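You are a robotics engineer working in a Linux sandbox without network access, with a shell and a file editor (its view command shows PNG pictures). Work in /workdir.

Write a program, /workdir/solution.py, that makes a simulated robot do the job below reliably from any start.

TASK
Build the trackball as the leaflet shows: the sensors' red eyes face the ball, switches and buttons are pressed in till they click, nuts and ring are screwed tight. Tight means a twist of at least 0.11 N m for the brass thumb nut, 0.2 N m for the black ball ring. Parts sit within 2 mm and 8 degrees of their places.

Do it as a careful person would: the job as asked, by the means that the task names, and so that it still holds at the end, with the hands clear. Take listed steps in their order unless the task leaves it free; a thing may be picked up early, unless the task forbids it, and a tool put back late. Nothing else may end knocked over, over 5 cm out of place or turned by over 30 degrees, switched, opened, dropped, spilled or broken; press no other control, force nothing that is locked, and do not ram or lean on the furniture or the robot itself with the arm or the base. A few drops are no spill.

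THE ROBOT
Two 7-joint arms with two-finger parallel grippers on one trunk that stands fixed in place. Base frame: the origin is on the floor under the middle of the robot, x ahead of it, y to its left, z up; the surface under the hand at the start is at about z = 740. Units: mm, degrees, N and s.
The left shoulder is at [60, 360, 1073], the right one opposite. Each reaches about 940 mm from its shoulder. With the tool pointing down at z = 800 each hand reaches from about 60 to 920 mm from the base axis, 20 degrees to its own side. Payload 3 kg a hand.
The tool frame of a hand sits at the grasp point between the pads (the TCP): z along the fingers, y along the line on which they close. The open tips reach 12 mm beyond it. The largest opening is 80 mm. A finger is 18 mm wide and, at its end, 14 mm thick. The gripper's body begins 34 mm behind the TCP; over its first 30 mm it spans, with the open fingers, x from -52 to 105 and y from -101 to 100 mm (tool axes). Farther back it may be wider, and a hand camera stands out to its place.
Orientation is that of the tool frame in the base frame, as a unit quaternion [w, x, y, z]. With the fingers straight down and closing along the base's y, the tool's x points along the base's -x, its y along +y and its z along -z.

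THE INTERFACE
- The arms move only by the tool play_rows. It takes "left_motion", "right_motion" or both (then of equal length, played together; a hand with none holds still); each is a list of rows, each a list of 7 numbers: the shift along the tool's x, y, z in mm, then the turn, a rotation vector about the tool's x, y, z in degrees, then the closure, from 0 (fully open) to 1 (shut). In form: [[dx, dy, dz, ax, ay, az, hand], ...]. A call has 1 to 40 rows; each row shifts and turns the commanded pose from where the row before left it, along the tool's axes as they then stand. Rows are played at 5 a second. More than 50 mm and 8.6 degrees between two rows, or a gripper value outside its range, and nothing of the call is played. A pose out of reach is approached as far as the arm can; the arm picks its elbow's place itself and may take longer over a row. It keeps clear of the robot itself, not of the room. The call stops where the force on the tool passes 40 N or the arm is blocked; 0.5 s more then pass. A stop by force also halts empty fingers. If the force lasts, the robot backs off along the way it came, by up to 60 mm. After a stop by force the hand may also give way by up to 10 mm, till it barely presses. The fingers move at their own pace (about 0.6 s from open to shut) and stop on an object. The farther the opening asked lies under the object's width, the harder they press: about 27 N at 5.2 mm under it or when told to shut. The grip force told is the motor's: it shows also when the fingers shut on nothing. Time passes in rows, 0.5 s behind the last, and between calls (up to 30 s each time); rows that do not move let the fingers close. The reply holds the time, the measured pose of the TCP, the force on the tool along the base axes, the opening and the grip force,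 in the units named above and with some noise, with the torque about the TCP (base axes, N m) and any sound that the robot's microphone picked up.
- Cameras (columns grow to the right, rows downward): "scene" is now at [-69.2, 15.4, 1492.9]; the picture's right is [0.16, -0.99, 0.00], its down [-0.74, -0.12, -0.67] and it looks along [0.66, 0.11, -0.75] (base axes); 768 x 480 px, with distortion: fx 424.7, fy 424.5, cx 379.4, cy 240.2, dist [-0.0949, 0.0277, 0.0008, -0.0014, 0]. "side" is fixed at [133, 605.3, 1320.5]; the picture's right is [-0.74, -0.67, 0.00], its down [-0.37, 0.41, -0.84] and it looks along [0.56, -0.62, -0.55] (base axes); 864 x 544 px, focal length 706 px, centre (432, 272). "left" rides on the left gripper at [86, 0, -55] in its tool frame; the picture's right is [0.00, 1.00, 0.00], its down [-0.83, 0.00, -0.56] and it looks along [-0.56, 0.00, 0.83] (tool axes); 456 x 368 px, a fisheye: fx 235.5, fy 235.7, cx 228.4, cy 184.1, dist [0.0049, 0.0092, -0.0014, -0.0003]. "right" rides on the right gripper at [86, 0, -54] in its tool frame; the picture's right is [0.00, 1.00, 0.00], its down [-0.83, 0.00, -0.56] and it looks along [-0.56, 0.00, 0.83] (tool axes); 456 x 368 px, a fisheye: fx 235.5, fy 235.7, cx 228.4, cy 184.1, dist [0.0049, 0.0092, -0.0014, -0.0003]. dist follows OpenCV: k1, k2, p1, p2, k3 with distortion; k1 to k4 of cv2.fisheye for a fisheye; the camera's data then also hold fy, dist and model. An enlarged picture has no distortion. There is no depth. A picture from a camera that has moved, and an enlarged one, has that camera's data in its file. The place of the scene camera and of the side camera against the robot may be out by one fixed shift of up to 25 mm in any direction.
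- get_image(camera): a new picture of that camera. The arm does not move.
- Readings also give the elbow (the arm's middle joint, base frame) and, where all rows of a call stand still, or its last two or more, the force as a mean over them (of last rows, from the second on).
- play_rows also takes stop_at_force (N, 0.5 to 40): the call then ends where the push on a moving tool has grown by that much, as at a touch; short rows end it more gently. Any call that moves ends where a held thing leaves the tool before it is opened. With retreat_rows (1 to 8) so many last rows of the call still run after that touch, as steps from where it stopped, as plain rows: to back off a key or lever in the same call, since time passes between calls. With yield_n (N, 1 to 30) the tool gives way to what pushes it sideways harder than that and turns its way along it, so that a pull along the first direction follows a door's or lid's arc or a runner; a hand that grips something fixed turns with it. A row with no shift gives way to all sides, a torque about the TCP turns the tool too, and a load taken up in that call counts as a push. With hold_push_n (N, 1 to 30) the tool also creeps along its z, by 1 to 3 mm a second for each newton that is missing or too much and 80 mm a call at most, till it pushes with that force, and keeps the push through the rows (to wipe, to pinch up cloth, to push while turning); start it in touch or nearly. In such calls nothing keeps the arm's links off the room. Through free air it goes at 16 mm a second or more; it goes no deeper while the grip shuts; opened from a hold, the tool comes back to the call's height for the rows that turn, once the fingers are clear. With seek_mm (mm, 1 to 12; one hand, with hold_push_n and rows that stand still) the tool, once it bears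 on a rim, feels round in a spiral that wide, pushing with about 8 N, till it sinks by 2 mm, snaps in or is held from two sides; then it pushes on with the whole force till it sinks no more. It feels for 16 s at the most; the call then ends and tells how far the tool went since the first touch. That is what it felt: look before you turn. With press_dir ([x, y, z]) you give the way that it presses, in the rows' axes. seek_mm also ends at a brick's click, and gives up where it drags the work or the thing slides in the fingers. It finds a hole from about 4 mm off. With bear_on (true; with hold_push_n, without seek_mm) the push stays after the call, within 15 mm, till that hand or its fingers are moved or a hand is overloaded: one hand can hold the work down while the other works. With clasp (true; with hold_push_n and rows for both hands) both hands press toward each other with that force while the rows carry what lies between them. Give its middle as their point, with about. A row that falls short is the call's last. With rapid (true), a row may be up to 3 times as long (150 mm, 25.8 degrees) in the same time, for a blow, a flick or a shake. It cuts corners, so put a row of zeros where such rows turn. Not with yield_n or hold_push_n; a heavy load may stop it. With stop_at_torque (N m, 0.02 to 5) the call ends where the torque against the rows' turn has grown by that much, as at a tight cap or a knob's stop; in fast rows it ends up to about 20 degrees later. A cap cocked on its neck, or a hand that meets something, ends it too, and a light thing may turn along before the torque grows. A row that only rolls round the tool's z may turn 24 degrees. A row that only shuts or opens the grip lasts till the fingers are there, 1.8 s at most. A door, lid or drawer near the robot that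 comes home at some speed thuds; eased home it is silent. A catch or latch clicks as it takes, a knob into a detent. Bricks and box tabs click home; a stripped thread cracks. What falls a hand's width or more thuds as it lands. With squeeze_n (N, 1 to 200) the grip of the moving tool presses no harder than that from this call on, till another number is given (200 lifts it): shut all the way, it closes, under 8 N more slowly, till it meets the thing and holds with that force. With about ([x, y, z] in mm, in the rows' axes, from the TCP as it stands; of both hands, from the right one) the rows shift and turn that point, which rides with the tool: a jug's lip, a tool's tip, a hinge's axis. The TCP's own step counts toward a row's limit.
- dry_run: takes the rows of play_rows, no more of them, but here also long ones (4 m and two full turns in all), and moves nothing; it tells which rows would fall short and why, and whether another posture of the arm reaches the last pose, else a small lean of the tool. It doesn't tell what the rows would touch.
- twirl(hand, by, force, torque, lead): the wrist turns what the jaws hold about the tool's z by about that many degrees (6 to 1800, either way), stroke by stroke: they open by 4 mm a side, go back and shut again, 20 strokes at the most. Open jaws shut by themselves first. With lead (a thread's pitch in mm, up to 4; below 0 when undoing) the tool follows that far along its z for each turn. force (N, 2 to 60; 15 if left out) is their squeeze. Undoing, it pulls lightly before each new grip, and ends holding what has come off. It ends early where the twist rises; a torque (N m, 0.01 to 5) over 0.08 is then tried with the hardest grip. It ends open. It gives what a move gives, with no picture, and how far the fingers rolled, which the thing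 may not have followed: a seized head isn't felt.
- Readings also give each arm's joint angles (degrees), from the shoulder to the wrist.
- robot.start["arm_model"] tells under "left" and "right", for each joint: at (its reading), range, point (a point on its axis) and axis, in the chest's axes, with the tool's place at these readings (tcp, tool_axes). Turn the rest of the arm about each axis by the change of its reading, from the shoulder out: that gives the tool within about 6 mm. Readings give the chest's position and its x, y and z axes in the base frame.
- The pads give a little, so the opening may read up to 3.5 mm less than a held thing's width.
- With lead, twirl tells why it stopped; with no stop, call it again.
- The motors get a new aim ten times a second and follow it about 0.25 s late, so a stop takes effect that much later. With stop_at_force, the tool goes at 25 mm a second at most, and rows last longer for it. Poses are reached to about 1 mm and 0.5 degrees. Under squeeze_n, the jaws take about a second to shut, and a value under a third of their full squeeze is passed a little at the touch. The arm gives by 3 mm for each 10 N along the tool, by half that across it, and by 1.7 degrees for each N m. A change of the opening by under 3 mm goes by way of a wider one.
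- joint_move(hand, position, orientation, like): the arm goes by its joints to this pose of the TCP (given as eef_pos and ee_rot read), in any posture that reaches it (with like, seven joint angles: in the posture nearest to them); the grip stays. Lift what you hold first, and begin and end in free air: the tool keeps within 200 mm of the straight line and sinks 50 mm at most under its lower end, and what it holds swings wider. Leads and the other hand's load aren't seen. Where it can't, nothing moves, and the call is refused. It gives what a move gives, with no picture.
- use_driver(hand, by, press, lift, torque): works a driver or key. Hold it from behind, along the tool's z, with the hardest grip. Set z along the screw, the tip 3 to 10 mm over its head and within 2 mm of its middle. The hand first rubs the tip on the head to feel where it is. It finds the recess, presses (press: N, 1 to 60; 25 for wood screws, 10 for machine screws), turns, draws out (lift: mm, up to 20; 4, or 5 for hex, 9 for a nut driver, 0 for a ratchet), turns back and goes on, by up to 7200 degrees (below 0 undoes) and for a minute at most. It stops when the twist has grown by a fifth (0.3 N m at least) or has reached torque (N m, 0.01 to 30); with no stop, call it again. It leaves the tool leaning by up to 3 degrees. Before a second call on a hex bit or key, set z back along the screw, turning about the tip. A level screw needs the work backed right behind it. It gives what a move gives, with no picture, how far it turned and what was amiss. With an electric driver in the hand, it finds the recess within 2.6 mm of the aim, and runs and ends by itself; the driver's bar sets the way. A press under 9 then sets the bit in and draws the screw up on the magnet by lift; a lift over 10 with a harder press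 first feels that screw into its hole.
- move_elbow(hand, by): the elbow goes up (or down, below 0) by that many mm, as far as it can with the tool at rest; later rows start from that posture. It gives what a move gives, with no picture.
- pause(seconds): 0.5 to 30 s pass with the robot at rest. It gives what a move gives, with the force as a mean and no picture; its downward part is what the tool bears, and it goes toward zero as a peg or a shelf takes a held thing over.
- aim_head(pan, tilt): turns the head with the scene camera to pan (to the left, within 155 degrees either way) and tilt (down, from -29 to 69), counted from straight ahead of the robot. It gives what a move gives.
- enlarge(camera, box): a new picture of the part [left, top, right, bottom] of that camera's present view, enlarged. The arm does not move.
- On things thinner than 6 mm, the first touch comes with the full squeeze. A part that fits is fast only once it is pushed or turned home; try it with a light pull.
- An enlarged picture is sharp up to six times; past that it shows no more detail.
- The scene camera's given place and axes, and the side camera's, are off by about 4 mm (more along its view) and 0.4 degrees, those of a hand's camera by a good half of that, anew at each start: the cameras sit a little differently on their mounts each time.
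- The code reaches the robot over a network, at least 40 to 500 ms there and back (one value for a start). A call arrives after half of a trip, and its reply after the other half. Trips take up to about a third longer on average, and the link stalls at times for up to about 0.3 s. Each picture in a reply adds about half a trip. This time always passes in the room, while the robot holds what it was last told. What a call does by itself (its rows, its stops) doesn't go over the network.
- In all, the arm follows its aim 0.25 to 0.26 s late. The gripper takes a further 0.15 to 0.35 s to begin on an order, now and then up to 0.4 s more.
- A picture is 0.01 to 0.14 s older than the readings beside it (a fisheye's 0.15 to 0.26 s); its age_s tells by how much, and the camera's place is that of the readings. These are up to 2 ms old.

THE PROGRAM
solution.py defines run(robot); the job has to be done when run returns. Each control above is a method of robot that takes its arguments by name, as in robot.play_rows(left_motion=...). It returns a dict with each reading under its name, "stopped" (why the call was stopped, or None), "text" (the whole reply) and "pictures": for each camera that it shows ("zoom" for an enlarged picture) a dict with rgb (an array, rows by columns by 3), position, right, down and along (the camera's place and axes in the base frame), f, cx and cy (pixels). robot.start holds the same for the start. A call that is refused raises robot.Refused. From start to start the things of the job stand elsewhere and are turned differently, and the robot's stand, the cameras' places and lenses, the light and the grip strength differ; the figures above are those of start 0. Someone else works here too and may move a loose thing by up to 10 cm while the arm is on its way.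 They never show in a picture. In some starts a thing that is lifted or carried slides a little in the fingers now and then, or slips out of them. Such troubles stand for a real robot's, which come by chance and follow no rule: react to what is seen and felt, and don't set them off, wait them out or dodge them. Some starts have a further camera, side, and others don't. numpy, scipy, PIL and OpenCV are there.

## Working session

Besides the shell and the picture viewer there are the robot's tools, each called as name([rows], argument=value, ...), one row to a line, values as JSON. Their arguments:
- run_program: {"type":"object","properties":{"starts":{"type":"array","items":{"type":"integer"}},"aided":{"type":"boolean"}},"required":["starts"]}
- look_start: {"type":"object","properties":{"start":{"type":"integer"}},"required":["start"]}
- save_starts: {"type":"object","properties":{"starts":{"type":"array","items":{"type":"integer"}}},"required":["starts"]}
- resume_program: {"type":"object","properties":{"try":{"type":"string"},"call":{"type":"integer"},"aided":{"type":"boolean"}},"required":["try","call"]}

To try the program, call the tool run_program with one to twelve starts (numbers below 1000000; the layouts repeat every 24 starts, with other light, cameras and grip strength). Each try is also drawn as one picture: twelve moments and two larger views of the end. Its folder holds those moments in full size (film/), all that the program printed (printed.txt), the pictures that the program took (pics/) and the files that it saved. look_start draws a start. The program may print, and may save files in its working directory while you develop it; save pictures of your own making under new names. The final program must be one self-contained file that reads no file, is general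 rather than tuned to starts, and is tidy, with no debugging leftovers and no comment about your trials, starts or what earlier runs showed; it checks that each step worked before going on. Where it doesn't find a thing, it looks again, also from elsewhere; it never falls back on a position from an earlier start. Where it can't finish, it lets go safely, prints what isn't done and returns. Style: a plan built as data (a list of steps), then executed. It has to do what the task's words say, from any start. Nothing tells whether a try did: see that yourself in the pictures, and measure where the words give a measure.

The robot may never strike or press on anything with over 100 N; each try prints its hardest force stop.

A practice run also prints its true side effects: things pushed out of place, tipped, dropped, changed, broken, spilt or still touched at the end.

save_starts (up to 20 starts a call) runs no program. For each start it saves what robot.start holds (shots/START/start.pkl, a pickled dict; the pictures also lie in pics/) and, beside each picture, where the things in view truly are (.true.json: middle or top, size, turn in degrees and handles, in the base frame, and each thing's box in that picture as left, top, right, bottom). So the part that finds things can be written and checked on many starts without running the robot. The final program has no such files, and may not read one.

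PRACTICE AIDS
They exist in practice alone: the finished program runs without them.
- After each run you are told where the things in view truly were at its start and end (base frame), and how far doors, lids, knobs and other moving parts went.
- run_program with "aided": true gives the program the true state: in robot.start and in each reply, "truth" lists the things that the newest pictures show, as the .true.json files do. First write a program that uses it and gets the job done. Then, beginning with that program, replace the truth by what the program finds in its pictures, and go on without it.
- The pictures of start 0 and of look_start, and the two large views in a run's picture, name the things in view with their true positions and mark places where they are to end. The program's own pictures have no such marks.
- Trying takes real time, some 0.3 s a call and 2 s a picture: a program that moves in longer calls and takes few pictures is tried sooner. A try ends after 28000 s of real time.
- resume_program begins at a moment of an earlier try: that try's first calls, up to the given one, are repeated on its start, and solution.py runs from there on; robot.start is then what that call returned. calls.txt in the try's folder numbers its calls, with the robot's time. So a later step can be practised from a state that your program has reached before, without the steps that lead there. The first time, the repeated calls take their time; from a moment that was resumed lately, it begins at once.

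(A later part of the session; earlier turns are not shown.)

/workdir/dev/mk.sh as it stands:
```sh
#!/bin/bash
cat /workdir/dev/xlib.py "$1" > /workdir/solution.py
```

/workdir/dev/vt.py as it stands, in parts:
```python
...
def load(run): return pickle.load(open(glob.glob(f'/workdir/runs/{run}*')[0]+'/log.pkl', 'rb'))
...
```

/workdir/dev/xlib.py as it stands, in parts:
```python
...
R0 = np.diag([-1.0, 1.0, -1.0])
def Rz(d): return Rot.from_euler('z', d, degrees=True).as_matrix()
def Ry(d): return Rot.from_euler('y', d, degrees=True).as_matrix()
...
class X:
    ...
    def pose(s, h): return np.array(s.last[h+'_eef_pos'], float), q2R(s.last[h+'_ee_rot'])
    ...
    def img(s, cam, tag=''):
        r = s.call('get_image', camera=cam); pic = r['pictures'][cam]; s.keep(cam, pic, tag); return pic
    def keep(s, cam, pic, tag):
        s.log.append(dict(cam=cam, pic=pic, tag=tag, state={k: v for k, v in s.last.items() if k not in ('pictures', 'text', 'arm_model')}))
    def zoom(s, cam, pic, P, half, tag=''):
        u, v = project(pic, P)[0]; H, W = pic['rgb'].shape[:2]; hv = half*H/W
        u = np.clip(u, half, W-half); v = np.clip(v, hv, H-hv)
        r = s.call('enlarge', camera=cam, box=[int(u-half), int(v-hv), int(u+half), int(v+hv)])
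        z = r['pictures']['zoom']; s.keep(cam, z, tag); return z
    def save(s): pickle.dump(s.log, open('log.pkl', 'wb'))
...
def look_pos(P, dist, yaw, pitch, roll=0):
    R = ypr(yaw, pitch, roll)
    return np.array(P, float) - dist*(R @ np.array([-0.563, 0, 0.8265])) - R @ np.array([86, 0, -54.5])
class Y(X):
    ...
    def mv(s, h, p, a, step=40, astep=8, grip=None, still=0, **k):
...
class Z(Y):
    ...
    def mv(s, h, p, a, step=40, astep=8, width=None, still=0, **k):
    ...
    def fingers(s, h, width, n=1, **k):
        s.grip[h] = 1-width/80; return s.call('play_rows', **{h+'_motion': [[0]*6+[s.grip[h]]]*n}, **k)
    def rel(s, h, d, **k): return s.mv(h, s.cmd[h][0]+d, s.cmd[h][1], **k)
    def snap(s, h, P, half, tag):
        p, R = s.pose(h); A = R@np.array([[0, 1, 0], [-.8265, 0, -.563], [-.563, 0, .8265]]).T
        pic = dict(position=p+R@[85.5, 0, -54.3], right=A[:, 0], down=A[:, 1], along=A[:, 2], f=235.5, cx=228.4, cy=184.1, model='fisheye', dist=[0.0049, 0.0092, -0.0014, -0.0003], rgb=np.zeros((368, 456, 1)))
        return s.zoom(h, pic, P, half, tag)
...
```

View /tmp/m.png

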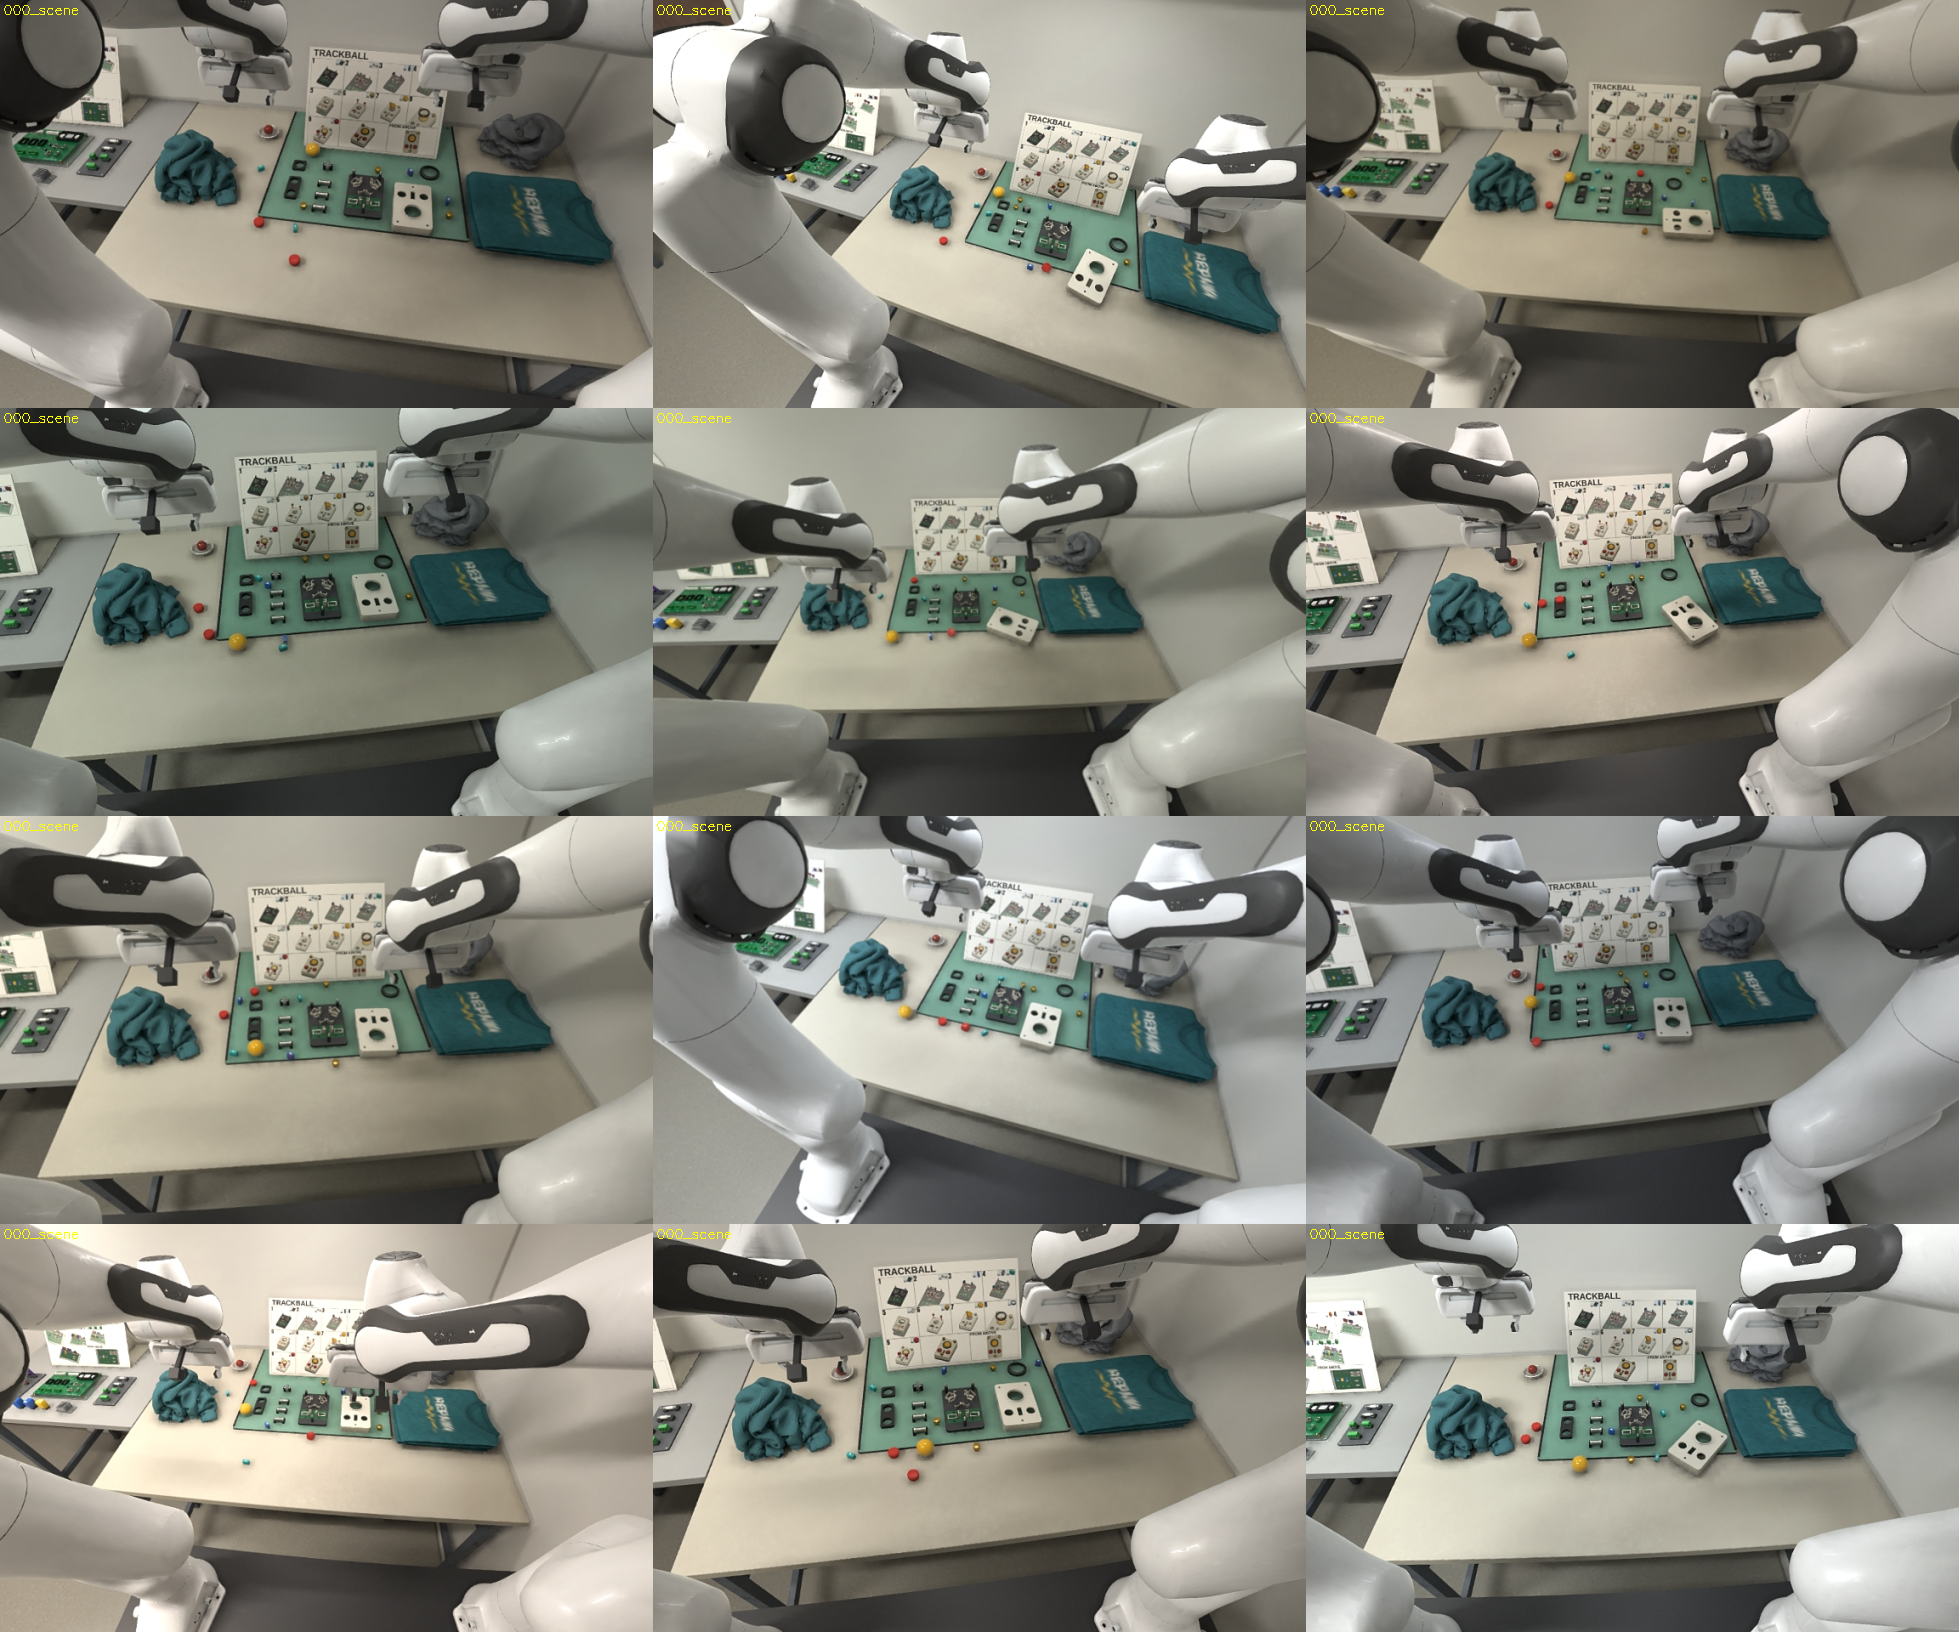

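```bash
cd /workdir; python - <<'EOF'
import pickle, numpy as np
s=pickle.load(open('shots/0/start.pkl','rb'))
print(s.keys()); m=s['arm_model']
for h in m:
    print(h); 
    v=m[h]
    print(v if not isinstance(v,dict) else '\n'.join(f'{k}: {x}' for k,x in v.items()))
EOF
cat shots/5/pics/000_scene.true.json | head -c 1500
```

```text
dict_keys(['stopped', 'text', 'time', 'left_eef_pos', 'left_ee_rot', 'left_force', 'left_torque', 'left_width', 'left_grasp_force', 'left_joint angles', 'left_elbow', 'right_eef_pos', 'right_ee_rot', 'right_force', 'right_torque', 'right_width', 'right_grasp_force', 'right_joint angles', 'right_elbow', 'chest position', 'chest axes', 'head pan, tilt', 'pictures', 'arm_model'])
left
at: [5.8, 4.12, -0.05, 117.4, 0.0, 58.48, 5.74]
range: [[-164.0, 164.0], [-99.0, 99.0], [-164.0, 164.0], [6.0, 174.0], [-164.0, 164.0], [-33.0, 179.0], [-209.0, 119.0]]
point: [[60.0, 360.0, 0.0], [60.0, 360.0, 0.0], [82.6, 357.7, 315.2], [164.5, 349.5, 309.3], [533.1, 312.4, 178.8], [533.1, 312.4, 178.8], [620.6, 303.6, 71.8]]
axis: [[0.0, 0.0, -1.0], [0.1011, 0.9949, 0.0], [-0.0715, 0.0073, -0.9974], [0.1001, 0.995, 0.0001], [-0.8481, 0.0853, 0.5229], [0.1001, 0.995, 0.0], [0.0001, 0.0, 1.0]]
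slides: [False, False, False, False, False, False, False]
tcp: [620.6, 303.6, -28.2]
tool_axes: [[-1.0, 0.0, 0.0001], [0.0, 1.0, 0.0], [-0.0001, 0.0, -1.0]]
right
at: [14.52, 13.12, 4.15, 102.84, -1.05, 64.07, 19.03]
range: [[-164.0, 164.0], [-99.0, 99.0], [-164.0, 164.0], [6.0, 174.0], [-164.0, 164.0], [-33.0, 179.0], [-209.0, 119.0]]
point: [[60.0, -360.0, 0.0], [60.0, -360.0, 0.0], [129.4, -342.0, 307.8], [205.5, -316.1, 289.1], [566.6, -193.2, 195.4], [566.6, -193.2, 195.4], [649.8, -164.5, 88.4]]
axis: [[0.0, 0.0, 1.0], [-0.2508, 0.9681, 0.0], [0.2197, 0.0569, 0.9739], [-0.3184, 0.9478, 0.0164], [0.8502, 0.2932, -0.4372], [-0.326, 0.9454, 0.0], [0.0001, 0.0, -1.0]]
slides: [False, False, False, False, False, False, False]
tcp: [649.8, -164.5, -11.6]
tool_axes: [[-1.0, 0.0, -0.0001], [0.0, 1.0, 0.0], [0.0001, 0.0, -1.0]]
{"time_s": 0.0, "things": [{"name": "steel roller", "centre": [568.0, 38.0, 759.0], "size": [32.0, 14.0, 14.0], "yaw": -90.0, "tilt": 11, "foot_top_z": [751.0, 767.0], "box": [326, 246, 338, 252]}, {"name": "steel roller", "centre": [616.0, 38.0, 759.0], "size": [32.0, 14.0, 14.0], "yaw": -90.0, "tilt": 11, "foot_top_z": [751.0, 767.0], "box": [325, 232, 337, 238]}, {"name": "steel roller", "centre": [664.0, 38.0, 759.0], "size": [32.0, 14.0, 14.0], "yaw": -90.0, "tilt": 11, "foot_top_z": [751.0, 767.0], "box": [324, 219, 337, 225]}, {"name": "blue sensor", "centre": [806.0, -150.0, 757.0], "size": [18.0, 8.0, 21.0], "yaw": -68.0, "tilt": 0, "foot_top_z": [747.0, 768.0], "box": [387, 180, 394, 188]}, {"name": "blue sensor", "centre": [804.0, -47.0, 757.0], "size": [18.0, 8.0, 21.0], "yaw": 153.0, "tilt": 0, "foot_top_z": [747.0, 768.0], "box": [354, 183, 359, 192]}, {"name": "grey scroll wheel", "centre": [732.0, 38.0, 763.0], "size": [22.0, 28.0, 28.0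], "yaw": -90.0, "tilt": 15, "foot_top_z": [746.0, 780.0], "box": [326, 199, 333, 210]}, {"name": "trackball cover", "centre": [528.0, -266.0, 762.0], "size": [102.0, 158.0, 29.0], "yaw": 113.0, "tilt": 0, "foot_top_z": [747.0, 776.0], "box": [418, 221, 485, 280]}, {"name": "yellow ball", "centre": [506.0, 210.0, 762.0], "size": [44.0, 44.0, 44.0], "yaw": 85.0, "tilt": 0, "foot_top_z": [740.0, 784.0], "box": [254, 264, 272, 282]}, {"name": "teal click switch", "centre": [450.0, 93.0, 749.0], "size": [20.0, 10.0, 17.0], "yaw": -6
```

```bash
cd /workdir
cat > dev/e13.py <<'EOF'
SH = {'left': np.array([60, 360, 1073.]), 'right': np.array([60, -360, 1073.])}
def reach(h, p, R):
    z = R[:, 2]; d = p-207*z-SH[h]; a = d@z; return np.hypot(a, np.linalg.norm(d-a*z)-88)
def leaned(h, p, yaw):
    az = np.degrees(np.arctan2(*(p-SH[h])[[1, 0]]))
    for lean in range(0, 31, 3):
        R = Rz(az)@Ry(-lean)@Rz(yaw)@R0
        if reach(h, p, R) < 708: break
    a = Rot.from_matrix(R@R0).as_euler('ZYX', degrees=True); a[0] += 360*np.round((az+yaw-a[0])/360); return a
def run(robot):
    x = Z(robot); things = []
    def note(r):
        for t in r.get('truth', []):
            for u in things:
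                if u['name'] == t['name'] and np.linalg.norm(np.array(u['centre'])-t['centre']) < 15: break
            else: things.append(t)
    call = x.call
    def logged(name, **k):
        r = call(name, **k); x.last['truth'] = r.get('truth', []); return r
    x.call = logged
    note(robot.start); x.keep('scene', robot.start['pictures']['scene'], 'start')
    SV = {'left': [600, 240, 1100], 'right': [600, -200, 1100]}
    for h in SV: x.mv(h, SV[h], [0, 12], still=1)
    x.call('aim_head', pan=3, tilt=47)
    pic = x.img('scene', 'scene'); note(x.last)
    cov = [t for t in things if 'wheel' in t['name']][0]; Bc = np.array([cov['centre'][0]-99, cov['centre'][1]-118, 759.4])
    for du, dv in ((-120, -170), (-120, 200), (100, -170), (100, 200)): x.zoom('scene', pic, Bc+[du, dv, -10], 130, 'scenez'); note(x.last)
    for h, sg in (('left', 1), ('right', -1)):
        pic = x.img(h, 'survey'); note(x.last)
        for du in (-130, 100):
            for dv in (30+sg*40, 30+sg*290): x.zoom(h, pic, Bc+[du, dv, -10], 95, 'tile'); note(x.last)
        for w in (70, 20):
            x.fingers(h, w); x.fingers(h, w, n=2); x.snap(h, x.pose(h)[0], 120 if w == 70 else 70, f'fingers{w}')
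    parts = [t for t in things if any(n in t['name'] for n in ('roller', 'sensor', 'wheel', 'cover', 'yellow ball', 'click switch', 'thumb nut', 'ball ring', 'red button')) and abs(t['centre'][1]) < 600]
    print([(t['name'], t['centre']) for t in things if t not in parts]); print(len(parts))
    for h, sg in (('left', 1), ('right', -1)):
        x.mv('left' if h == 'right' else 'right', [480, -sg*380, 1050], [0])
        az = np.degrees(np.arctan2(*(Bc-SH[h])[[1, 0]]))
        for k, (yaw, pitch, dist) in enumerate([(0, 15, 200), (sg*-80, 15, 180), (sg*-160, 10, 180), (sg*70, 15, 180), (0, -12, 190)]):
            p = look_pos(Bc, dist, az+yaw, pitch)
            x.mv(h, p, [az+yaw, pitch], width=60, still=2); x.snap(h, Bc, 115, f'base{k}')
            if k in (0, 2): x.snap(h, x.pose(h)[0], 120, 'fingers60')
        mine = [t for t in parts if (t['centre'][1] > Bc[1]-20) == (h == 'left') and ('roller' not in t['name'] or abs(t['centre'][0]-Bc[0]) < 40)]
        while mine:
            t = min(mine, key=lambda t: np.linalg.norm(x.pose(h)[0]-t['centre'])); mine.remove(t); P = np.array(t['centre']); size = max(t['size'])
            up = 150 if size > 100 else 85; half = {158: 125, 58: 70, 44: 60}.get(size, 50); tag = t['name'].split()[-1]
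            first = -55 if x.cmd[h][1][0] < np.degrees(np.arctan2(*(P-SH[h])[[1, 0]])) else 55
            for k, (yaw, z) in enumerate([(first, up), (-first, up), (-first, 75 if size > 100 else 45)]):
                p = P+[0, 0, z]
                if k == 0: x.mv(h, np.r_[x.cmd[h][0][:2], max(p[2], x.cmd[h][0][2], 850)], x.cmd[h][1])
                x.mv(h, p, leaned(h, p, yaw), width=70, still=2); x.snap(h, P, half if k < 2 else half*1.25, f'{tag}{k}'); x.log[-1]['part'] = t
        x.rel(h, [-40, 0, 120])
    x.save()
EOF
sh dev/mk.sh dev/e13.py
```

```text
(no output)
```

run_program(starts=[0,1,2,3,4,5,6,7,8,9,10,11], aided=true)

```text
start 0: the program ran to its end; ended at 215 s after 163 calls; force stops 0; side effects: none; picture: runs/016_start0/film.png
truly, at the start (base frame, mm): steel roller middle [568.0, 138.0, 759.0], turned -90.0 degrees; steel roller middle [616.0, 138.0, 759.0], turned -90.0 degrees; steel roller middle [664.0, 138.0, 759.0], turned -90.0 degrees; blue sensor middle [745.0, -107.0, 757.0], turned -140.0 degrees; blue sensor middle [644.0, -209.0, 757.0], turned 175.0 degrees; grey scroll wheel middle [732.0, 138.0, 763.0], turned -90.0 degrees; trackball cover middle [603.0, -110.0, 762.0], turned 89.0 degrees; yellow ball middle [792.0, 195.0, 769.0], turned -137.0 degrees; teal click switch middle [495.0, 189.0, 749.0], turned -169.0 degrees; teal click switch middle [704.0, 339.0, 749.0], turned 129.0 degrees; brass thumb nut middle [566.0, 180.0, 756.0], turned 80.0 degrees; brass thumb nut middle [593.0, -210.0, 756.0], turned -56.0 degrees; brass thumb nut middle [741.0, -11.0, 756.0], turned 1.0 degrees; black ball ring middle [760.0, -166.0, 752.0], turned -90.0 degrees; red button middle [397.0, 170.0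, 749.0], turned -17.0 degrees; red button middle [498.0, 286.0, 749.0], turned -108.0 degrees
truly, at the end (base frame, mm): steel roller middle [568.0, 138.0, 759.0], turned -90.0 degrees; steel roller middle [616.0, 138.0, 759.0], turned -90.0 degrees; steel roller middle [664.0, 138.0, 759.0], turned -90.0 degrees; blue sensor middle [745.0, -107.0, 757.0], turned -140.0 degrees; blue sensor middle [644.0, -209.0, 757.0], turned 175.0 degrees; grey scroll wheel middle [732.0, 138.0, 763.0], turned -90.0 degrees; trackball cover middle [603.0, -110.0, 762.0], turned 89.0 degrees; yellow ball middle [792.0, 195.0, 769.0], turned -137.0 degrees; teal click switch middle [495.0, 189.0, 749.0], turned -169.0 degrees; teal click switch middle [704.0, 339.0, 749.0], turned 129.0 degrees; brass thumb nut middle [566.0, 180.0, 756.0], turned 80.0 degrees; brass thumb nut middle [593.0, -210.0, 756.0], turned -56.0 degrees; brass thumb nut middle [741.0, -11.0, 756.0], turned 1.0 degrees; black ball ring middle [760.0, -166.0, 752.0], turned -90.0 degrees; red button middle [397.0, 170.0, 749.0], turned -17.0 degrees; red button middle [498.0, 286.0, 749.0], turned -108.0 degrees
[]
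16

start 1: the program ran to its end; ended at 239 s after 163 calls; force stops 0; side effects: none; picture: runs/016_start1/film.png
truly, at the start (base frame, mm): steel roller middle [568.0, 138.0, 759.0], turned -90.0 degrees; steel roller middle [616.0, 138.0, 759.0], turned -90.0 degrees; steel roller middle [664.0, 138.0, 759.0], turned -90.0 degrees; blue sensor middle [493.0, 69.0, 750.0], turned 81.0 degrees; blue sensor middle [779.0, 61.0, 757.0], turned 30.0 degrees; grey scroll wheel middle [732.0, 138.0, 763.0], turned -90.0 degrees; trackball cover middle [518.0, -115.0, 761.0], turned -105.0 degrees; yellow ball middle [776.0, 258.0, 769.0], turned 177.0 degrees; teal click switch middle [697.0, 320.0, 749.0], turned 110.0 degrees; teal click switch middle [664.0, 262.0, 755.0], turned -68.0 degrees; brass thumb nut middle [775.0, 173.0, 756.0], turned -154.0 degrees; brass thumb nut middle [730.0, 178.0, 756.0], turned -88.0 degrees; brass thumb nut middle [610.0, -216.0, 756.0], turned 129.0 degrees; black ball ring middle [680.0, -190.0, 752.0], turned -87.0 degrees; red button middle [495.0, 362.0, 749.0], turned -139.0 degrees; red button middle [508.0, 22.0, 754.0], turned 42.0 degrees
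truly, at the end (base frame, mm): steel roller middle [568.0, 138.0, 759.0], turned -90.0 degrees; steel roller middle [616.0, 138.0, 759.0], turned -90.0 degrees; steel roller middle [664.0, 138.0, 759.0], turned -90.0 degrees; blue sensor middle [493.0, 69.0, 750.0], turned 81.0 degrees; blue sensor middle [779.0, 61.0, 757.0], turned 30.0 degrees; grey scroll wheel middle [732.0, 138.0, 763.0], turned -90.0 degrees; trackball cover middle [518.0, -115.0, 761.0], turned -105.0 degrees; yellow ball middle [776.0, 258.0, 769.0], turned 177.0 degrees; teal click switch middle [697.0, 320.0, 749.0], turned 110.0 degrees; teal click switch middle [664.0, 262.0, 755.0], turned -68.0 degrees; brass thumb nut middle [775.0, 173.0, 756.0], turned -154.0 degrees; brass thumb nut middle [730.0, 178.0, 756.0], turned -88.0 degrees; brass thumb nut middle [610.0, -216.0, 756.0], turned 129.0 degrees; black ball ring middle [680.0, -190.0, 752.0], turned -87.0 degrees; red button middle [495.0, 362.0, 749.0], turned -139.0 degrees; red button middle [508.0, 22.0, 754.0], turned 42.0 degrees
[]
16

start 2: the program ran to its end; ended at 189 s after 163 calls; force stops 0; side effects: none; picture: runs/016_start2/film.png
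truly, at the start (base frame, mm): steel roller middle [568.0, 138.0, 759.0], turned -90.0 degrees; steel roller middle [616.0, 138.0, 759.0], turned -90.0 degrees; steel roller middle [664.0, 138.0, 759.0], turned -90.0 degrees; blue sensor middle [634.0, -71.0, 757.0], turned -127.0 degrees; blue sensor middle [617.0, -170.0, 757.0], turned -15.0 degrees; grey scroll wheel middle [732.0, 138.0, 763.0], turned -90.0 degrees; trackball cover middle [524.0, -144.0, 762.0], turned -180.0 degrees; yellow ball middle [702.0, 278.0, 769.0], turned 68.0 degrees; teal click switch middle [762.0, 184.0, 755.0], turned -64.0 degrees; teal click switch middle [662.0, 188.0, 755.0], turned 93.0 degrees; brass thumb nut middle [785.0, -165.0, 756.0], turned 31.0 degrees; brass thumb nut middle [743.0, -223.0, 756.0], turned 102.0 degrees; brass thumb nut middle [490.0, -9.0, 749.0], turned 79.0 degrees; black ball ring middle [717.0, -109.0, 752.0], turned -48.0 degrees; red button middle [576.0, 328.0, 749.0], turned 27.0 degrees; red button middle [758.0, 18.0, 756.0], turned -42.0 degrees
truly, at the end (base frame, mm): steel roller middle [568.0, 138.0, 759.0], turned -90.0 degrees; steel roller middle [616.0, 138.0, 759.0], turned -90.0 degrees; steel roller middle [664.0, 138.0, 759.0], turned -90.0 degrees; blue sensor middle [634.0, -71.0, 757.0], turned -127.0 degrees; blue sensor middle [617.0, -170.0, 757.0], turned -15.0 degrees; grey scroll wheel middle [732.0, 138.0, 763.0], turned -90.0 degrees; trackball cover middle [524.0, -144.0, 762.0], turned -180.0 degrees; yellow ball middle [702.0, 278.0, 769.0], turned 68.0 degrees; teal click switch middle [762.0, 184.0, 755.0], turned -64.0 degrees; teal click switch middle [662.0, 188.0, 755.0], turned 93.0 degrees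; brass thumb nut middle [785.0, -165.0, 756.0], turned 31.0 degrees; brass thumb nut middle [743.0, -223.0, 756.0], turned 102.0 degrees; brass thumb nut middle [490.0, -9.0, 749.0], turned 79.0 degrees; black ball ring middle [717.0, -109.0, 752.0], turned -48.0 degrees; red button middle [576.0, 328.0, 749.0], turned 27.0 degrees; red button middle [758.0, 18.0, 756.0], turned -42.0 degrees
[]
16

start 3: the program ran to its end; ended at 206 s after 163 calls; force stops 1, the hardest at 40 N; side effects: none; picture: runs/016_start3/film.png
truly, at the start (base frame, mm): steel roller middle [568.0, 38.0, 759.0], turned -90.0 degrees; steel roller middle [616.0, 38.0, 759.0], turned -90.0 degrees; steel roller middle [664.0, 38.0, 759.0], turned -90.0 degrees; blue sensor middle [500.0, 23.0, 749.0], turned 2.0 degrees; blue sensor middle [695.0, 62.0, 757.0], turned 70.0 degrees; grey scroll wheel middle [732.0, 38.0, 763.0], turned -90.0 degrees; trackball cover middle [618.0, -230.0, 762.0], turned -90.0 degrees; yellow ball middle [497.0, 140.0, 762.0], turned -114.0 degrees; teal click switch middle [477.0, 29.0, 749.0], turned -73.0 degrees; teal click switch middle [731.0, 90.0, 755.0], turned 47.0 degrees; brass thumb nut middle [799.0, -53.0, 756.0], turned 38.0 degrees; brass thumb nut middle [608.0, -328.0, 756.0], turned 140.0 degrees; brass thumb nut middle [799.0, -119.0, 756.0], turned -92.0 degrees; black ball ring middle [768.0, -293.0, 752.0], turned -124.0 degrees; red button middle [538.0, 217.0, 749.0], turned 138.0 degrees; red button middle [635.0, 254.0, 749.0], turned -53.0 degrees
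truly, at the end (base frame, mm): steel roller middle [568.0, 38.0, 759.0], turned -90.0 degrees; steel roller middle [616.0, 38.0, 759.0], turned -90.0 degrees; steel roller middle [664.0, 38.0, 759.0], turned -90.0 degrees; blue sensor middle [500.0, 23.0, 749.0], turned 2.0 degrees; blue sensor middle [695.0, 62.0, 757.0], turned 70.0 degrees; grey scroll wheel middle [732.0, 38.0, 763.0], turned -90.0 degrees; trackball cover middle [618.0, -230.0, 762.0], turned -90.0 degrees; yellow ball middle [497.0, 140.0, 762.0], turned -114.0 degrees; teal click switch middle [477.0, 29.0, 749.0], turned -73.0 degrees; teal click switch middle [731.0, 90.0, 755.0], turned 47.0 degrees; brass thumb nut middle [799.0, -53.0, 756.0], turned 38.0 degrees; brass thumb nut middle [697.0, -301.0, 756.0], turned 126.0 degrees; brass thumb nut middle [799.0, -119.0, 756.0], turned -92.0 degrees; black ball ring middle [768.0, -293.0, 752.0], turned -124.0 degrees; red button middle [538.0, 217.0, 749.0], turned 138.0 degrees; red button middle [635.0, 254.0, 749.0], turned -53.0 degrees
[]
16
   STOP stopped in row 2 (right hand): the force on the tool passed

start 4: the program ran to its end; ended at 188 s after 163 calls; force stops 0; side effects: none; picture: runs/016_start4/film.png
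truly, at the start (base frame, mm): steel roller middle [568.0, 138.0, 759.0], turned -90.0 degrees; steel roller middle [616.0, 138.0, 759.0], turned -90.0 degrees; steel roller middle [664.0, 138.0, 759.0], turned -90.0 degrees; blue sensor middle [497.0, 142.0, 750.0], turned 6.0 degrees; blue sensor middle [724.0, -96.0, 757.0], turned -88.0 degrees; grey scroll wheel middle [732.0, 138.0, 763.0], turned -90.0 degrees; trackball cover middle [529.0, -141.0, 762.0], turned -28.0 degrees; yellow ball middle [491.0, 270.0, 762.0], turned -131.0 degrees; teal click switch middle [674.0, 180.0, 755.0], turned -143.0 degrees; teal click switch middle [701.0, 356.0, 749.0], turned 149.0 degrees; brass thumb nut middle [694.0, -201.0, 756.0], turned -12.0 degrees; brass thumb nut middle [783.0, 25.0, 756.0], turned 162.0 degrees; brass thumb nut middle [644.0, -87.0, 756.0], turned 38.0 degrees; black ball ring middle [774.0, -201.0, 752.0], turned -79.0 degrees; red button middle [511.0, 71.0, 752.0], turned 109.0 degrees; red button middle [783.0, 231.0, 756.0], turned -138.0 degrees
truly, at the end (base frame, mm): steel roller middle [568.0, 138.0, 759.0], turned -90.0 degrees; steel roller middle [616.0, 138.0, 759.0], turned -90.0 degrees; steel roller middle [664.0, 138.0, 759.0], turned -90.0 degrees; blue sensor middle [497.0, 142.0, 750.0], turned 6.0 degrees; blue sensor middle [724.0, -96.0, 757.0], turned -88.0 degrees; grey scroll wheel middle [732.0, 138.0, 763.0], turned -90.0 degrees; trackball cover middle [529.0, -141.0, 762.0], turned -28.0 degrees; yellow ball middle [491.0, 270.0, 762.0], turned -131.0 degrees; teal click switch middle [674.0, 180.0, 755.0], turned -143.0 degrees; teal click switch middle [701.0, 356.0, 749.0], turned 149.0 degrees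; brass thumb nut middle [694.0, -201.0, 756.0], turned -12.0 degrees; brass thumb nut middle [783.0, 25.0, 756.0], turned 162.0 degrees; brass thumb nut middle [644.0, -87.0, 756.0], turned 38.0 degrees; black ball ring middle [774.0, -201.0, 752.0], turned -79.0 degrees; red button middle [511.0, 71.0, 752.0], turned 109.0 degrees; red button middle [783.0, 231.0, 756.0], turned -138.0 degrees
[]
16

start 5: the program ran to its end; ended at 219 s after 163 calls; force stops 0; side effects: none; picture: runs/016_start5/film.png
truly, at the start (base frame, mm): steel roller middle [568.0, 38.0, 759.0], turned -90.0 degrees; steel roller middle [616.0, 38.0, 759.0], turned -90.0 degrees; steel roller middle [664.0, 38.0, 759.0], turned -90.0 degrees; blue sensor middle [806.0, -150.0, 757.0], turned -68.0 degrees; blue sensor middle [804.0, -47.0, 757.0], turned 153.0 degrees; grey scroll wheel middle [732.0, 38.0, 763.0], turned -90.0 degrees; trackball cover middle [528.0, -266.0, 762.0], turned 113.0 degrees; yellow ball middle [506.0, 210.0, 762.0], turned 85.0 degrees; teal click switch middle [450.0, 93.0, 749.0], turned -65.0 degrees; teal click switch middle [659.0, 233.0, 749.0], turned -139.0 degrees; brass thumb nut middle [740.0, -120.0, 756.0], turned 2.0 degrees; brass thumb nut middle [735.0, -152.0, 756.0], turned -84.0 degrees; brass thumb nut middle [766.0, -20.0, 756.0], turned -177.0 degrees; black ball ring middle [747.0, -253.0, 752.0], turned -90.0 degrees; red button middle [660.0, 125.0, 758.0], turned -90.0 degrees; red button middle [653.0, 181.0, 758.0], turned 49.0 degrees
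truly, at the end (base frame, mm): steel roller middle [568.0, 38.0, 759.0], turned -90.0 degrees; steel roller middle [616.0, 38.0, 759.0], turned -90.0 degrees; steel roller middle [664.0, 38.0, 759.0], turned -90.0 degrees; blue sensor middle [806.0, -150.0, 757.0], turned -68.0 degrees; blue sensor middle [804.0, -47.0, 757.0], turned 153.0 degrees; grey scroll wheel middle [732.0, 38.0, 763.0], turned -90.0 degrees; trackball cover middle [528.0, -266.0, 762.0], turned 113.0 degrees; yellow ball middle [506.0, 210.0, 762.0], turned 85.0 degrees; teal click switch middle [450.0, 93.0, 749.0], turned -65.0 degrees; teal click switch middle [659.0, 233.0, 749.0], turned -139.0 degrees; brass thumb nut middle [740.0, -120.0, 756.0], turned 2.0 degrees; brass thumb nut middle [735.0, -152.0, 756.0], turned -84.0 degrees; brass thumb nut middle [766.0, -20.0, 756.0], turned -177.0 degrees; black ball ring middle [747.0, -253.0, 752.0], turned -90.0 degrees; red button middle [660.0, 125.0, 758.0], turned -90.0 degrees; red button middle [653.0, 181.0, 758.0], turned 49.0 degrees
[]
16

start 6: the program ran to its end; ended at 226 s after 163 calls; force stops 0; side effects: none; picture: runs/016_start6/film.png
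truly, at the start (base frame, mm): steel roller middle [568.0, 38.0, 759.0], turned -90.0 degrees; steel roller middle [616.0, 38.0, 759.0], turned -90.0 degrees; steel roller middle [664.0, 38.0, 759.0], turned -90.0 degrees; blue sensor middle [749.0, 173.0, 757.0], turned -22.0 degrees; blue sensor middle [525.0, 25.0, 757.0], turned -113.0 degrees; grey scroll wheel middle [732.0, 38.0, 763.0], turned -90.0 degrees; trackball cover middle [591.0, -212.0, 762.0], turned 87.0 degrees; yellow ball middle [550.0, 115.0, 769.0], turned -62.0 degrees; teal click switch middle [548.0, 176.0, 755.0], turned -107.0 degrees; teal click switch middle [748.0, -8.0, 755.0], turned -165.0 degrees; brass thumb nut middle [799.0, 85.0, 756.0], turned 21.0 degrees; brass thumb nut middle [805.0, -95.0, 756.0], turned 93.0 degrees; brass thumb nut middle [497.0, -91.0, 749.0], turned 141.0 degrees; black ball ring middle [765.0, -295.0, 752.0], turned 164.0 degrees; red button middle [788.0, 131.0, 756.0], turned 14.0 degrees; red button middle [700.0, 219.0, 749.0], turned -90.0 degrees
truly, at the end (base frame, mm): steel roller middle [568.0, 38.0, 759.0], turned -90.0 degrees; steel roller middle [616.0, 38.0, 759.0], turned -90.0 degrees; steel roller middle [664.0, 38.0, 759.0], turned -90.0 degrees; blue sensor middle [749.0, 173.0, 757.0], turned -22.0 degrees; blue sensor middle [525.0, 25.0, 757.0], turned -113.0 degrees; grey scroll wheel middle [732.0, 38.0, 763.0], turned -90.0 degrees; trackball cover middle [591.0, -212.0, 762.0], turned 87.0 degrees; yellow ball middle [550.0, 115.0, 769.0], turned -62.0 degrees; teal click switch middle [548.0, 176.0, 755.0], turned -107.0 degrees; teal click switch middle [748.0, -8.0, 755.0], turned -165.0 degrees; brass thumb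 nut middle [799.0, 85.0, 756.0], turned 21.0 degrees; brass thumb nut middle [805.0, -95.0, 756.0], turned 93.0 degrees; brass thumb nut middle [497.0, -91.0, 749.0], turned 141.0 degrees; black ball ring middle [765.0, -295.0, 752.0], turned 164.0 degrees; red button middle [788.0, 131.0, 756.0], turned 14.0 degrees; red button middle [700.0, 219.0, 749.0], turned -90.0 degrees
[]
16

start 7: the program ran to its end; ended at 224 s after 163 calls; force stops 1, the hardest at 40 N; side effects: none; picture: runs/016_start7/film.png
truly, at the start (base frame, mm): steel roller middle [568.0, 238.0, 759.0], turned -90.0 degrees; steel roller middle [616.0, 238.0, 759.0], turned -90.0 degrees; steel roller middle [664.0, 238.0, 759.0], turned -90.0 degrees; blue sensor middle [744.0, -135.0, 757.0], turned 177.0 degrees; blue sensor middle [650.0, 198.0, 757.0], turned 81.0 degrees; grey scroll wheel middle [732.0, 238.0, 763.0], turned -90.0 degrees; trackball cover middle [568.0, -7.0, 762.0], turned 87.0 degrees; yellow ball middle [501.0, 423.0, 762.0], turned -48.0 degrees; teal click switch middle [751.0, 163.0, 755.0], turned -45.0 degrees; teal click switch middle [500.0, 156.0, 749.0], turned 142.0 degrees; brass thumb nut middle [728.0, 42.0, 756.0], turned 131.0 degrees; brass thumb nut middle [738.0, 80.0, 756.0], turned -126.0 degrees; brass thumb nut middle [656.0, -121.0, 756.0], turned -124.0 degrees; black ball ring middle [760.0, -66.0, 752.0], turned -90.0 degrees; red button middle [505.0, 297.0, 749.0], turned 59.0 degrees; red button middle [501.0, 219.0, 754.0], turned 88.0 degrees
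truly, at the end (base frame, mm): steel roller middle [568.0, 238.0, 759.0], turned -90.0 degrees; steel roller middle [616.0, 238.0, 759.0], turned -90.0 degrees; steel roller middle [664.0, 238.0, 759.0], turned -90.0 degrees; blue sensor middle [744.0, -135.0, 757.0], turned 177.0 degrees; blue sensor middle [650.0, 198.0, 757.0], turned 81.0 degrees; grey scroll wheel middle [732.0, 238.0, 763.0], turned -90.0 degrees; trackball cover middle [568.0, -7.0, 762.0], turned 87.0 degrees; yellow ball middle [501.0, 423.0, 762.0], turned -48.0 degrees; teal click switch middle [751.0, 163.0, 755.0], turned -45.0 degrees; teal click switch middle [500.0, 156.0, 749.0], turned 142.0 degrees; brass thumb nut middle [728.0, 42.0, 756.0], turned 131.0 degrees; brass thumb nut middle [738.0, 80.0, 756.0], turned -126.0 degrees; brass thumb nut middle [656.0, -121.0, 756.0], turned -124.0 degrees; black ball ring middle [760.0, -66.0, 752.0], turned -90.0 degrees; red button middle [505.0, 297.0, 749.0], turned 59.0 degrees; red button middle [501.0, 219.0, 754.0], turned 88.0 degrees
[]
16
   STOP stopped in row 4 (right hand): the force on the tool passed

start 8: the program ran to its end; ended at 221 s after 163 calls; force stops 0; side effects: none; picture: runs/016_start8/film.png
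truly, at the start (base frame, mm): steel roller middle [568.0, 38.0, 759.0], turned -90.0 degrees; steel roller middle [616.0, 38.0, 759.0], turned -90.0 degrees; steel roller middle [664.0, 38.0, 759.0], turned -90.0 degrees; blue sensor middle [503.0, -131.0, 744.0], turned 62.0 degrees; blue sensor middle [707.0, -180.0, 757.0], turned 68.0 degrees; grey scroll wheel middle [732.0, 38.0, 763.0], turned -90.0 degrees; trackball cover middle [545.0, -231.0, 762.0], turned 84.0 degrees; yellow ball middle [660.0, 198.0, 773.0], turned -95.0 degrees; teal click switch middle [530.0, -98.0, 755.0], turned -45.0 degrees; teal click switch middle [470.0, -24.0, 749.0], turned -119.0 degrees; brass thumb nut middle [737.0, -117.0, 756.0], turned 77.0 degrees; brass thumb nut middle [764.0, -190.0, 756.0], turned -90.0 degrees; brass thumb nut middle [777.0, -102.0, 756.0], turned -4.0 degrees; black ball ring middle [760.0, -266.0, 752.0], turned -90.0 degrees; red button middle [511.0, 176.0, 752.0], turned 176.0 degrees; red button middle [745.0, 176.0, 756.0], turned -179.0 degrees
truly, at the end (base frame, mm): steel roller middle [568.0, 38.0, 759.0], turned -90.0 degrees; steel roller middle [616.0, 38.0, 759.0], turned -90.0 degrees; steel roller middle [664.0, 38.0, 759.0], turned -90.0 degrees; blue sensor middle [503.0, -131.0, 744.0], turned 62.0 degrees; blue sensor middle [707.0, -180.0, 757.0], turned 68.0 degrees; grey scroll wheel middle [732.0, 38.0, 763.0], turned -90.0 degrees; trackball cover middle [545.0, -231.0, 762.0], turned 84.0 degrees; yellow ball middle [660.0, 198.0, 773.0], turned -95.0 degrees; teal click switch middle [530.0, -98.0, 755.0], turned -45.0 degrees; teal click switch middle [470.0, -24.0, 749.0], turned -119.0 degrees; brass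 thumb nut middle [737.0, -117.0, 756.0], turned 77.0 degrees; brass thumb nut middle [764.0, -190.0, 756.0], turned -90.0 degrees; brass thumb nut middle [777.0, -102.0, 756.0], turned -4.0 degrees; black ball ring middle [760.0, -266.0, 752.0], turned -90.0 degrees; red button middle [511.0, 176.0, 752.0], turned 176.0 degrees; red button middle [745.0, 176.0, 756.0], turned -179.0 degrees
[]
16

start 9: the program ran to its end; ended at 208 s after 163 calls; force stops 0; side effects: none; picture: runs/016_start9/film.png
truly, at the start (base frame, mm): steel roller middle [618.0, 238.0, 759.0], turned -90.0 degrees; steel roller middle [666.0, 238.0, 759.0], turned -90.0 degrees; steel roller middle [714.0, 238.0, 759.0], turned -90.0 degrees; blue sensor middle [585.0, 274.0, 757.0], turned -126.0 degrees; blue sensor middle [784.0, 18.0, 757.0], turned -57.0 degrees; grey scroll wheel middle [782.0, 238.0, 763.0], turned -90.0 degrees; trackball cover middle [668.0, -30.0, 762.0], turned -90.0 degrees; yellow ball middle [649.0, 366.0, 769.0], turned -37.0 degrees; teal click switch middle [434.0, 311.0, 749.0], turned -93.0 degrees; teal click switch middle [750.0, 473.0, 749.0], turned 20.0 degrees; brass thumb nut middle [609.0, -114.0, 756.0], turned 38.0 degrees; brass thumb nut middle [688.0, -116.0, 756.0], turned -111.0 degrees; brass thumb nut middle [834.0, 99.0, 756.0], turned -63.0 degrees; black ball ring middle [800.0, -76.0, 752.0], turned -122.0 degrees; red button middle [809.0, 381.0, 757.0], turned -135.0 degrees; red button middle [555.0, 118.0, 753.0], turned 85.0 degrees
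truly, at the end (base frame, mm): steel roller middle [618.0, 238.0, 759.0], turned -90.0 degrees; steel roller middle [666.0, 238.0, 759.0], turned -90.0 degrees; steel roller middle [714.0, 238.0, 759.0], turned -90.0 degrees; blue sensor middle [585.0, 274.0, 757.0], turned -126.0 degrees; blue sensor middle [784.0, 18.0, 757.0], turned -57.0 degrees; grey scroll wheel middle [782.0, 238.0, 763.0], turned -90.0 degrees; trackball cover middle [668.0, -30.0, 762.0], turned -90.0 degrees; yellow ball middle [649.0, 366.0, 769.0], turned -37.0 degrees; teal click switch middle [434.0, 311.0, 749.0], turned -93.0 degrees; teal click switch middle [750.0, 473.0, 749.0], turned 20.0 degrees; brass thumb nut middle [609.0, -114.0, 756.0], turned 38.0 degrees; brass thumb nut middle [688.0, -116.0, 756.0], turned -111.0 degrees; brass thumb nut middle [834.0, 99.0, 756.0], turned -63.0 degrees; black ball ring middle [800.0, -76.0, 752.0], turned -122.0 degrees; red button middle [809.0, 381.0, 757.0], turned -135.0 degrees; red button middle [555.0, 118.0, 753.0], turned 85.0 degrees
[]
16

start 10: the program ran to its end; ended at 191 s after 163 calls; force stops 1, the hardest at 40 N; side effects: none; picture: runs/016_start10/film.png
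truly, at the start (base frame, mm): steel roller middle [568.0, 38.0, 759.0], turned -90.0 degrees; steel roller middle [616.0, 38.0, 759.0], turned -90.0 degrees; steel roller middle [664.0, 38.0, 759.0], turned -90.0 degrees; blue sensor middle [796.0, -43.0, 757.0], turned -39.0 degrees; blue sensor middle [792.0, -334.0, 757.0], turned -109.0 degrees; grey scroll wheel middle [732.0, 38.0, 763.0], turned -90.0 degrees; trackball cover middle [618.0, -230.0, 762.0], turned -90.0 degrees; yellow ball middle [504.0, 27.0, 762.0], turned -106.0 degrees; teal click switch middle [751.0, 170.0, 755.0], turned -138.0 degrees; teal click switch middle [513.0, 215.0, 749.0], turned -115.0 degrees; brass thumb nut middle [496.0, -101.0, 749.0], turned -63.0 degrees; brass thumb nut middle [592.0, -7.0, 756.0], turned 91.0 degrees; brass thumb nut middle [789.0, -192.0, 756.0], turned 9.0 degrees; black ball ring middle [780.0, -265.0, 752.0], turned -7.0 degrees; red button middle [432.0, 60.0, 749.0], turned -110.0 degrees; red button middle [506.0, 107.0, 749.0], turned 109.0 degrees
truly, at the end (base frame, mm): steel roller middle [568.0, 38.0, 759.0], turned -90.0 degrees; steel roller middle [616.0, 38.0, 759.0], turned -90.0 degrees; steel roller middle [664.0, 38.0, 759.0], turned -90.0 degrees; blue sensor middle [796.0, -43.0, 757.0], turned -39.0 degrees; blue sensor middle [792.0, -334.0, 757.0], turned -109.0 degrees; grey scroll wheel middle [732.0, 38.0, 763.0], turned -90.0 degrees; trackball cover middle [618.0, -230.0, 762.0], turned -90.0 degrees; yellow ball middle [504.0, 27.0, 762.0], turned -106.0 degrees; teal click switch middle [751.0, 170.0, 755.0], turned -138.0 degrees; teal click switch middle [513.0, 215.0, 749.0], turned -115.0 degrees;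 brass thumb nut middle [496.0, -101.0, 749.0], turned -63.0 degrees; brass thumb nut middle [565.0, 0.0, 756.0], turned 88.0 degrees; brass thumb nut middle [789.0, -192.0, 756.0], turned 9.0 degrees; black ball ring middle [780.0, -265.0, 752.0], turned -7.0 degrees; red button middle [432.0, 60.0, 749.0], turned -110.0 degrees; red button middle [506.0, 107.0, 749.0], turned 109.0 degrees
[]
16
   STOP stopped in row 3 (right hand): the force on the tool passed

start 11: the program ran to its end; ended at 205 s after 163 calls; force stops 0; side effects: none; picture: runs/016_start11/film.png
truly, at the start (base frame, mm): steel roller middle [568.0, 38.0, 759.0], turned -90.0 degrees; steel roller middle [616.0, 38.0, 759.0], turned -90.0 degrees; steel roller middle [664.0, 38.0, 759.0], turned -90.0 degrees; blue sensor middle [804.0, -159.0, 757.0], turned 81.0 degrees; blue sensor middle [608.0, -7.0, 757.0], turned 72.0 degrees; grey scroll wheel middle [732.0, 38.0, 763.0], turned -90.0 degrees; trackball cover middle [539.0, -246.0, 762.0], turned -133.0 degrees; yellow ball middle [491.0, 79.0, 762.0], turned -138.0 degrees; teal click switch middle [512.0, -129.0, 752.0], turned -22.0 degrees; teal click switch middle [679.0, -165.0, 755.0], turned 22.0 degrees; brass thumb nut middle [751.0, -99.0, 756.0], turned 83.0 degrees; brass thumb nut middle [703.0, -230.0, 756.0], turned -156.0 degrees; brass thumb nut middle [508.0, -58.0, 749.0], turned 91.0 degrees; black ball ring middle [740.0, -293.0, 752.0], turned 87.0 degrees; red button middle [596.0, 241.0, 749.0], turned 52.0 degrees; red button middle [644.0, 217.0, 749.0], turned -92.0 degrees
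truly, at the end (base frame, mm): steel roller middle [568.0, 38.0, 759.0], turned -90.0 degrees; steel roller middle [616.0, 38.0, 759.0], turned -90.0 degrees; steel roller middle [664.0, 38.0, 759.0], turned -90.0 degrees; blue sensor middle [804.0, -159.0, 757.0], turned 81.0 degrees; blue sensor middle [608.0, -7.0, 757.0], turned 72.0 degrees; grey scroll wheel middle [732.0, 38.0, 763.0], turned -90.0 degrees; trackball cover middle [539.0, -246.0, 762.0], turned -133.0 degrees; yellow ball middle [491.0, 79.0, 762.0], turned -138.0 degrees; teal click switch middle [512.0, -129.0, 752.0], turned -22.0 degrees; teal click switch middle [679.0, -165.0, 755.0], turned 22.0 degrees; brass thumb nut middle [751.0, -99.0, 756.0], turned 83.0 degrees; brass thumb nut middle [703.0, -230.0, 756.0], turned -156.0 degrees; brass thumb nut middle [508.0, -58.0, 749.0], turned 91.0 degrees; black ball ring middle [740.0, -293.0, 752.0], turned 87.0 degrees; red button middle [596.0, 241.0, 749.0], turned 52.0 degrees; red button middle [644.0, 217.0, 749.0], turned -92.0 degrees
[]
16
```

```bash
cd /workdir; ls runs; df -h /workdir | tail -1
```

```text
002_start0
003_start0
004_start0
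005_start0
006_start0
007_start0
008_start0
009_start0
010_start0
011_start0
012_start0
013_start0
014_start0
015_start0
016_start0
016_start1
016_start10
016_start11
016_start2
016_start3
016_start4
016_start5
016_start6
016_start7
016_start8
016_start9
/dev/vda        252G  2.7G   79G   4% /
```

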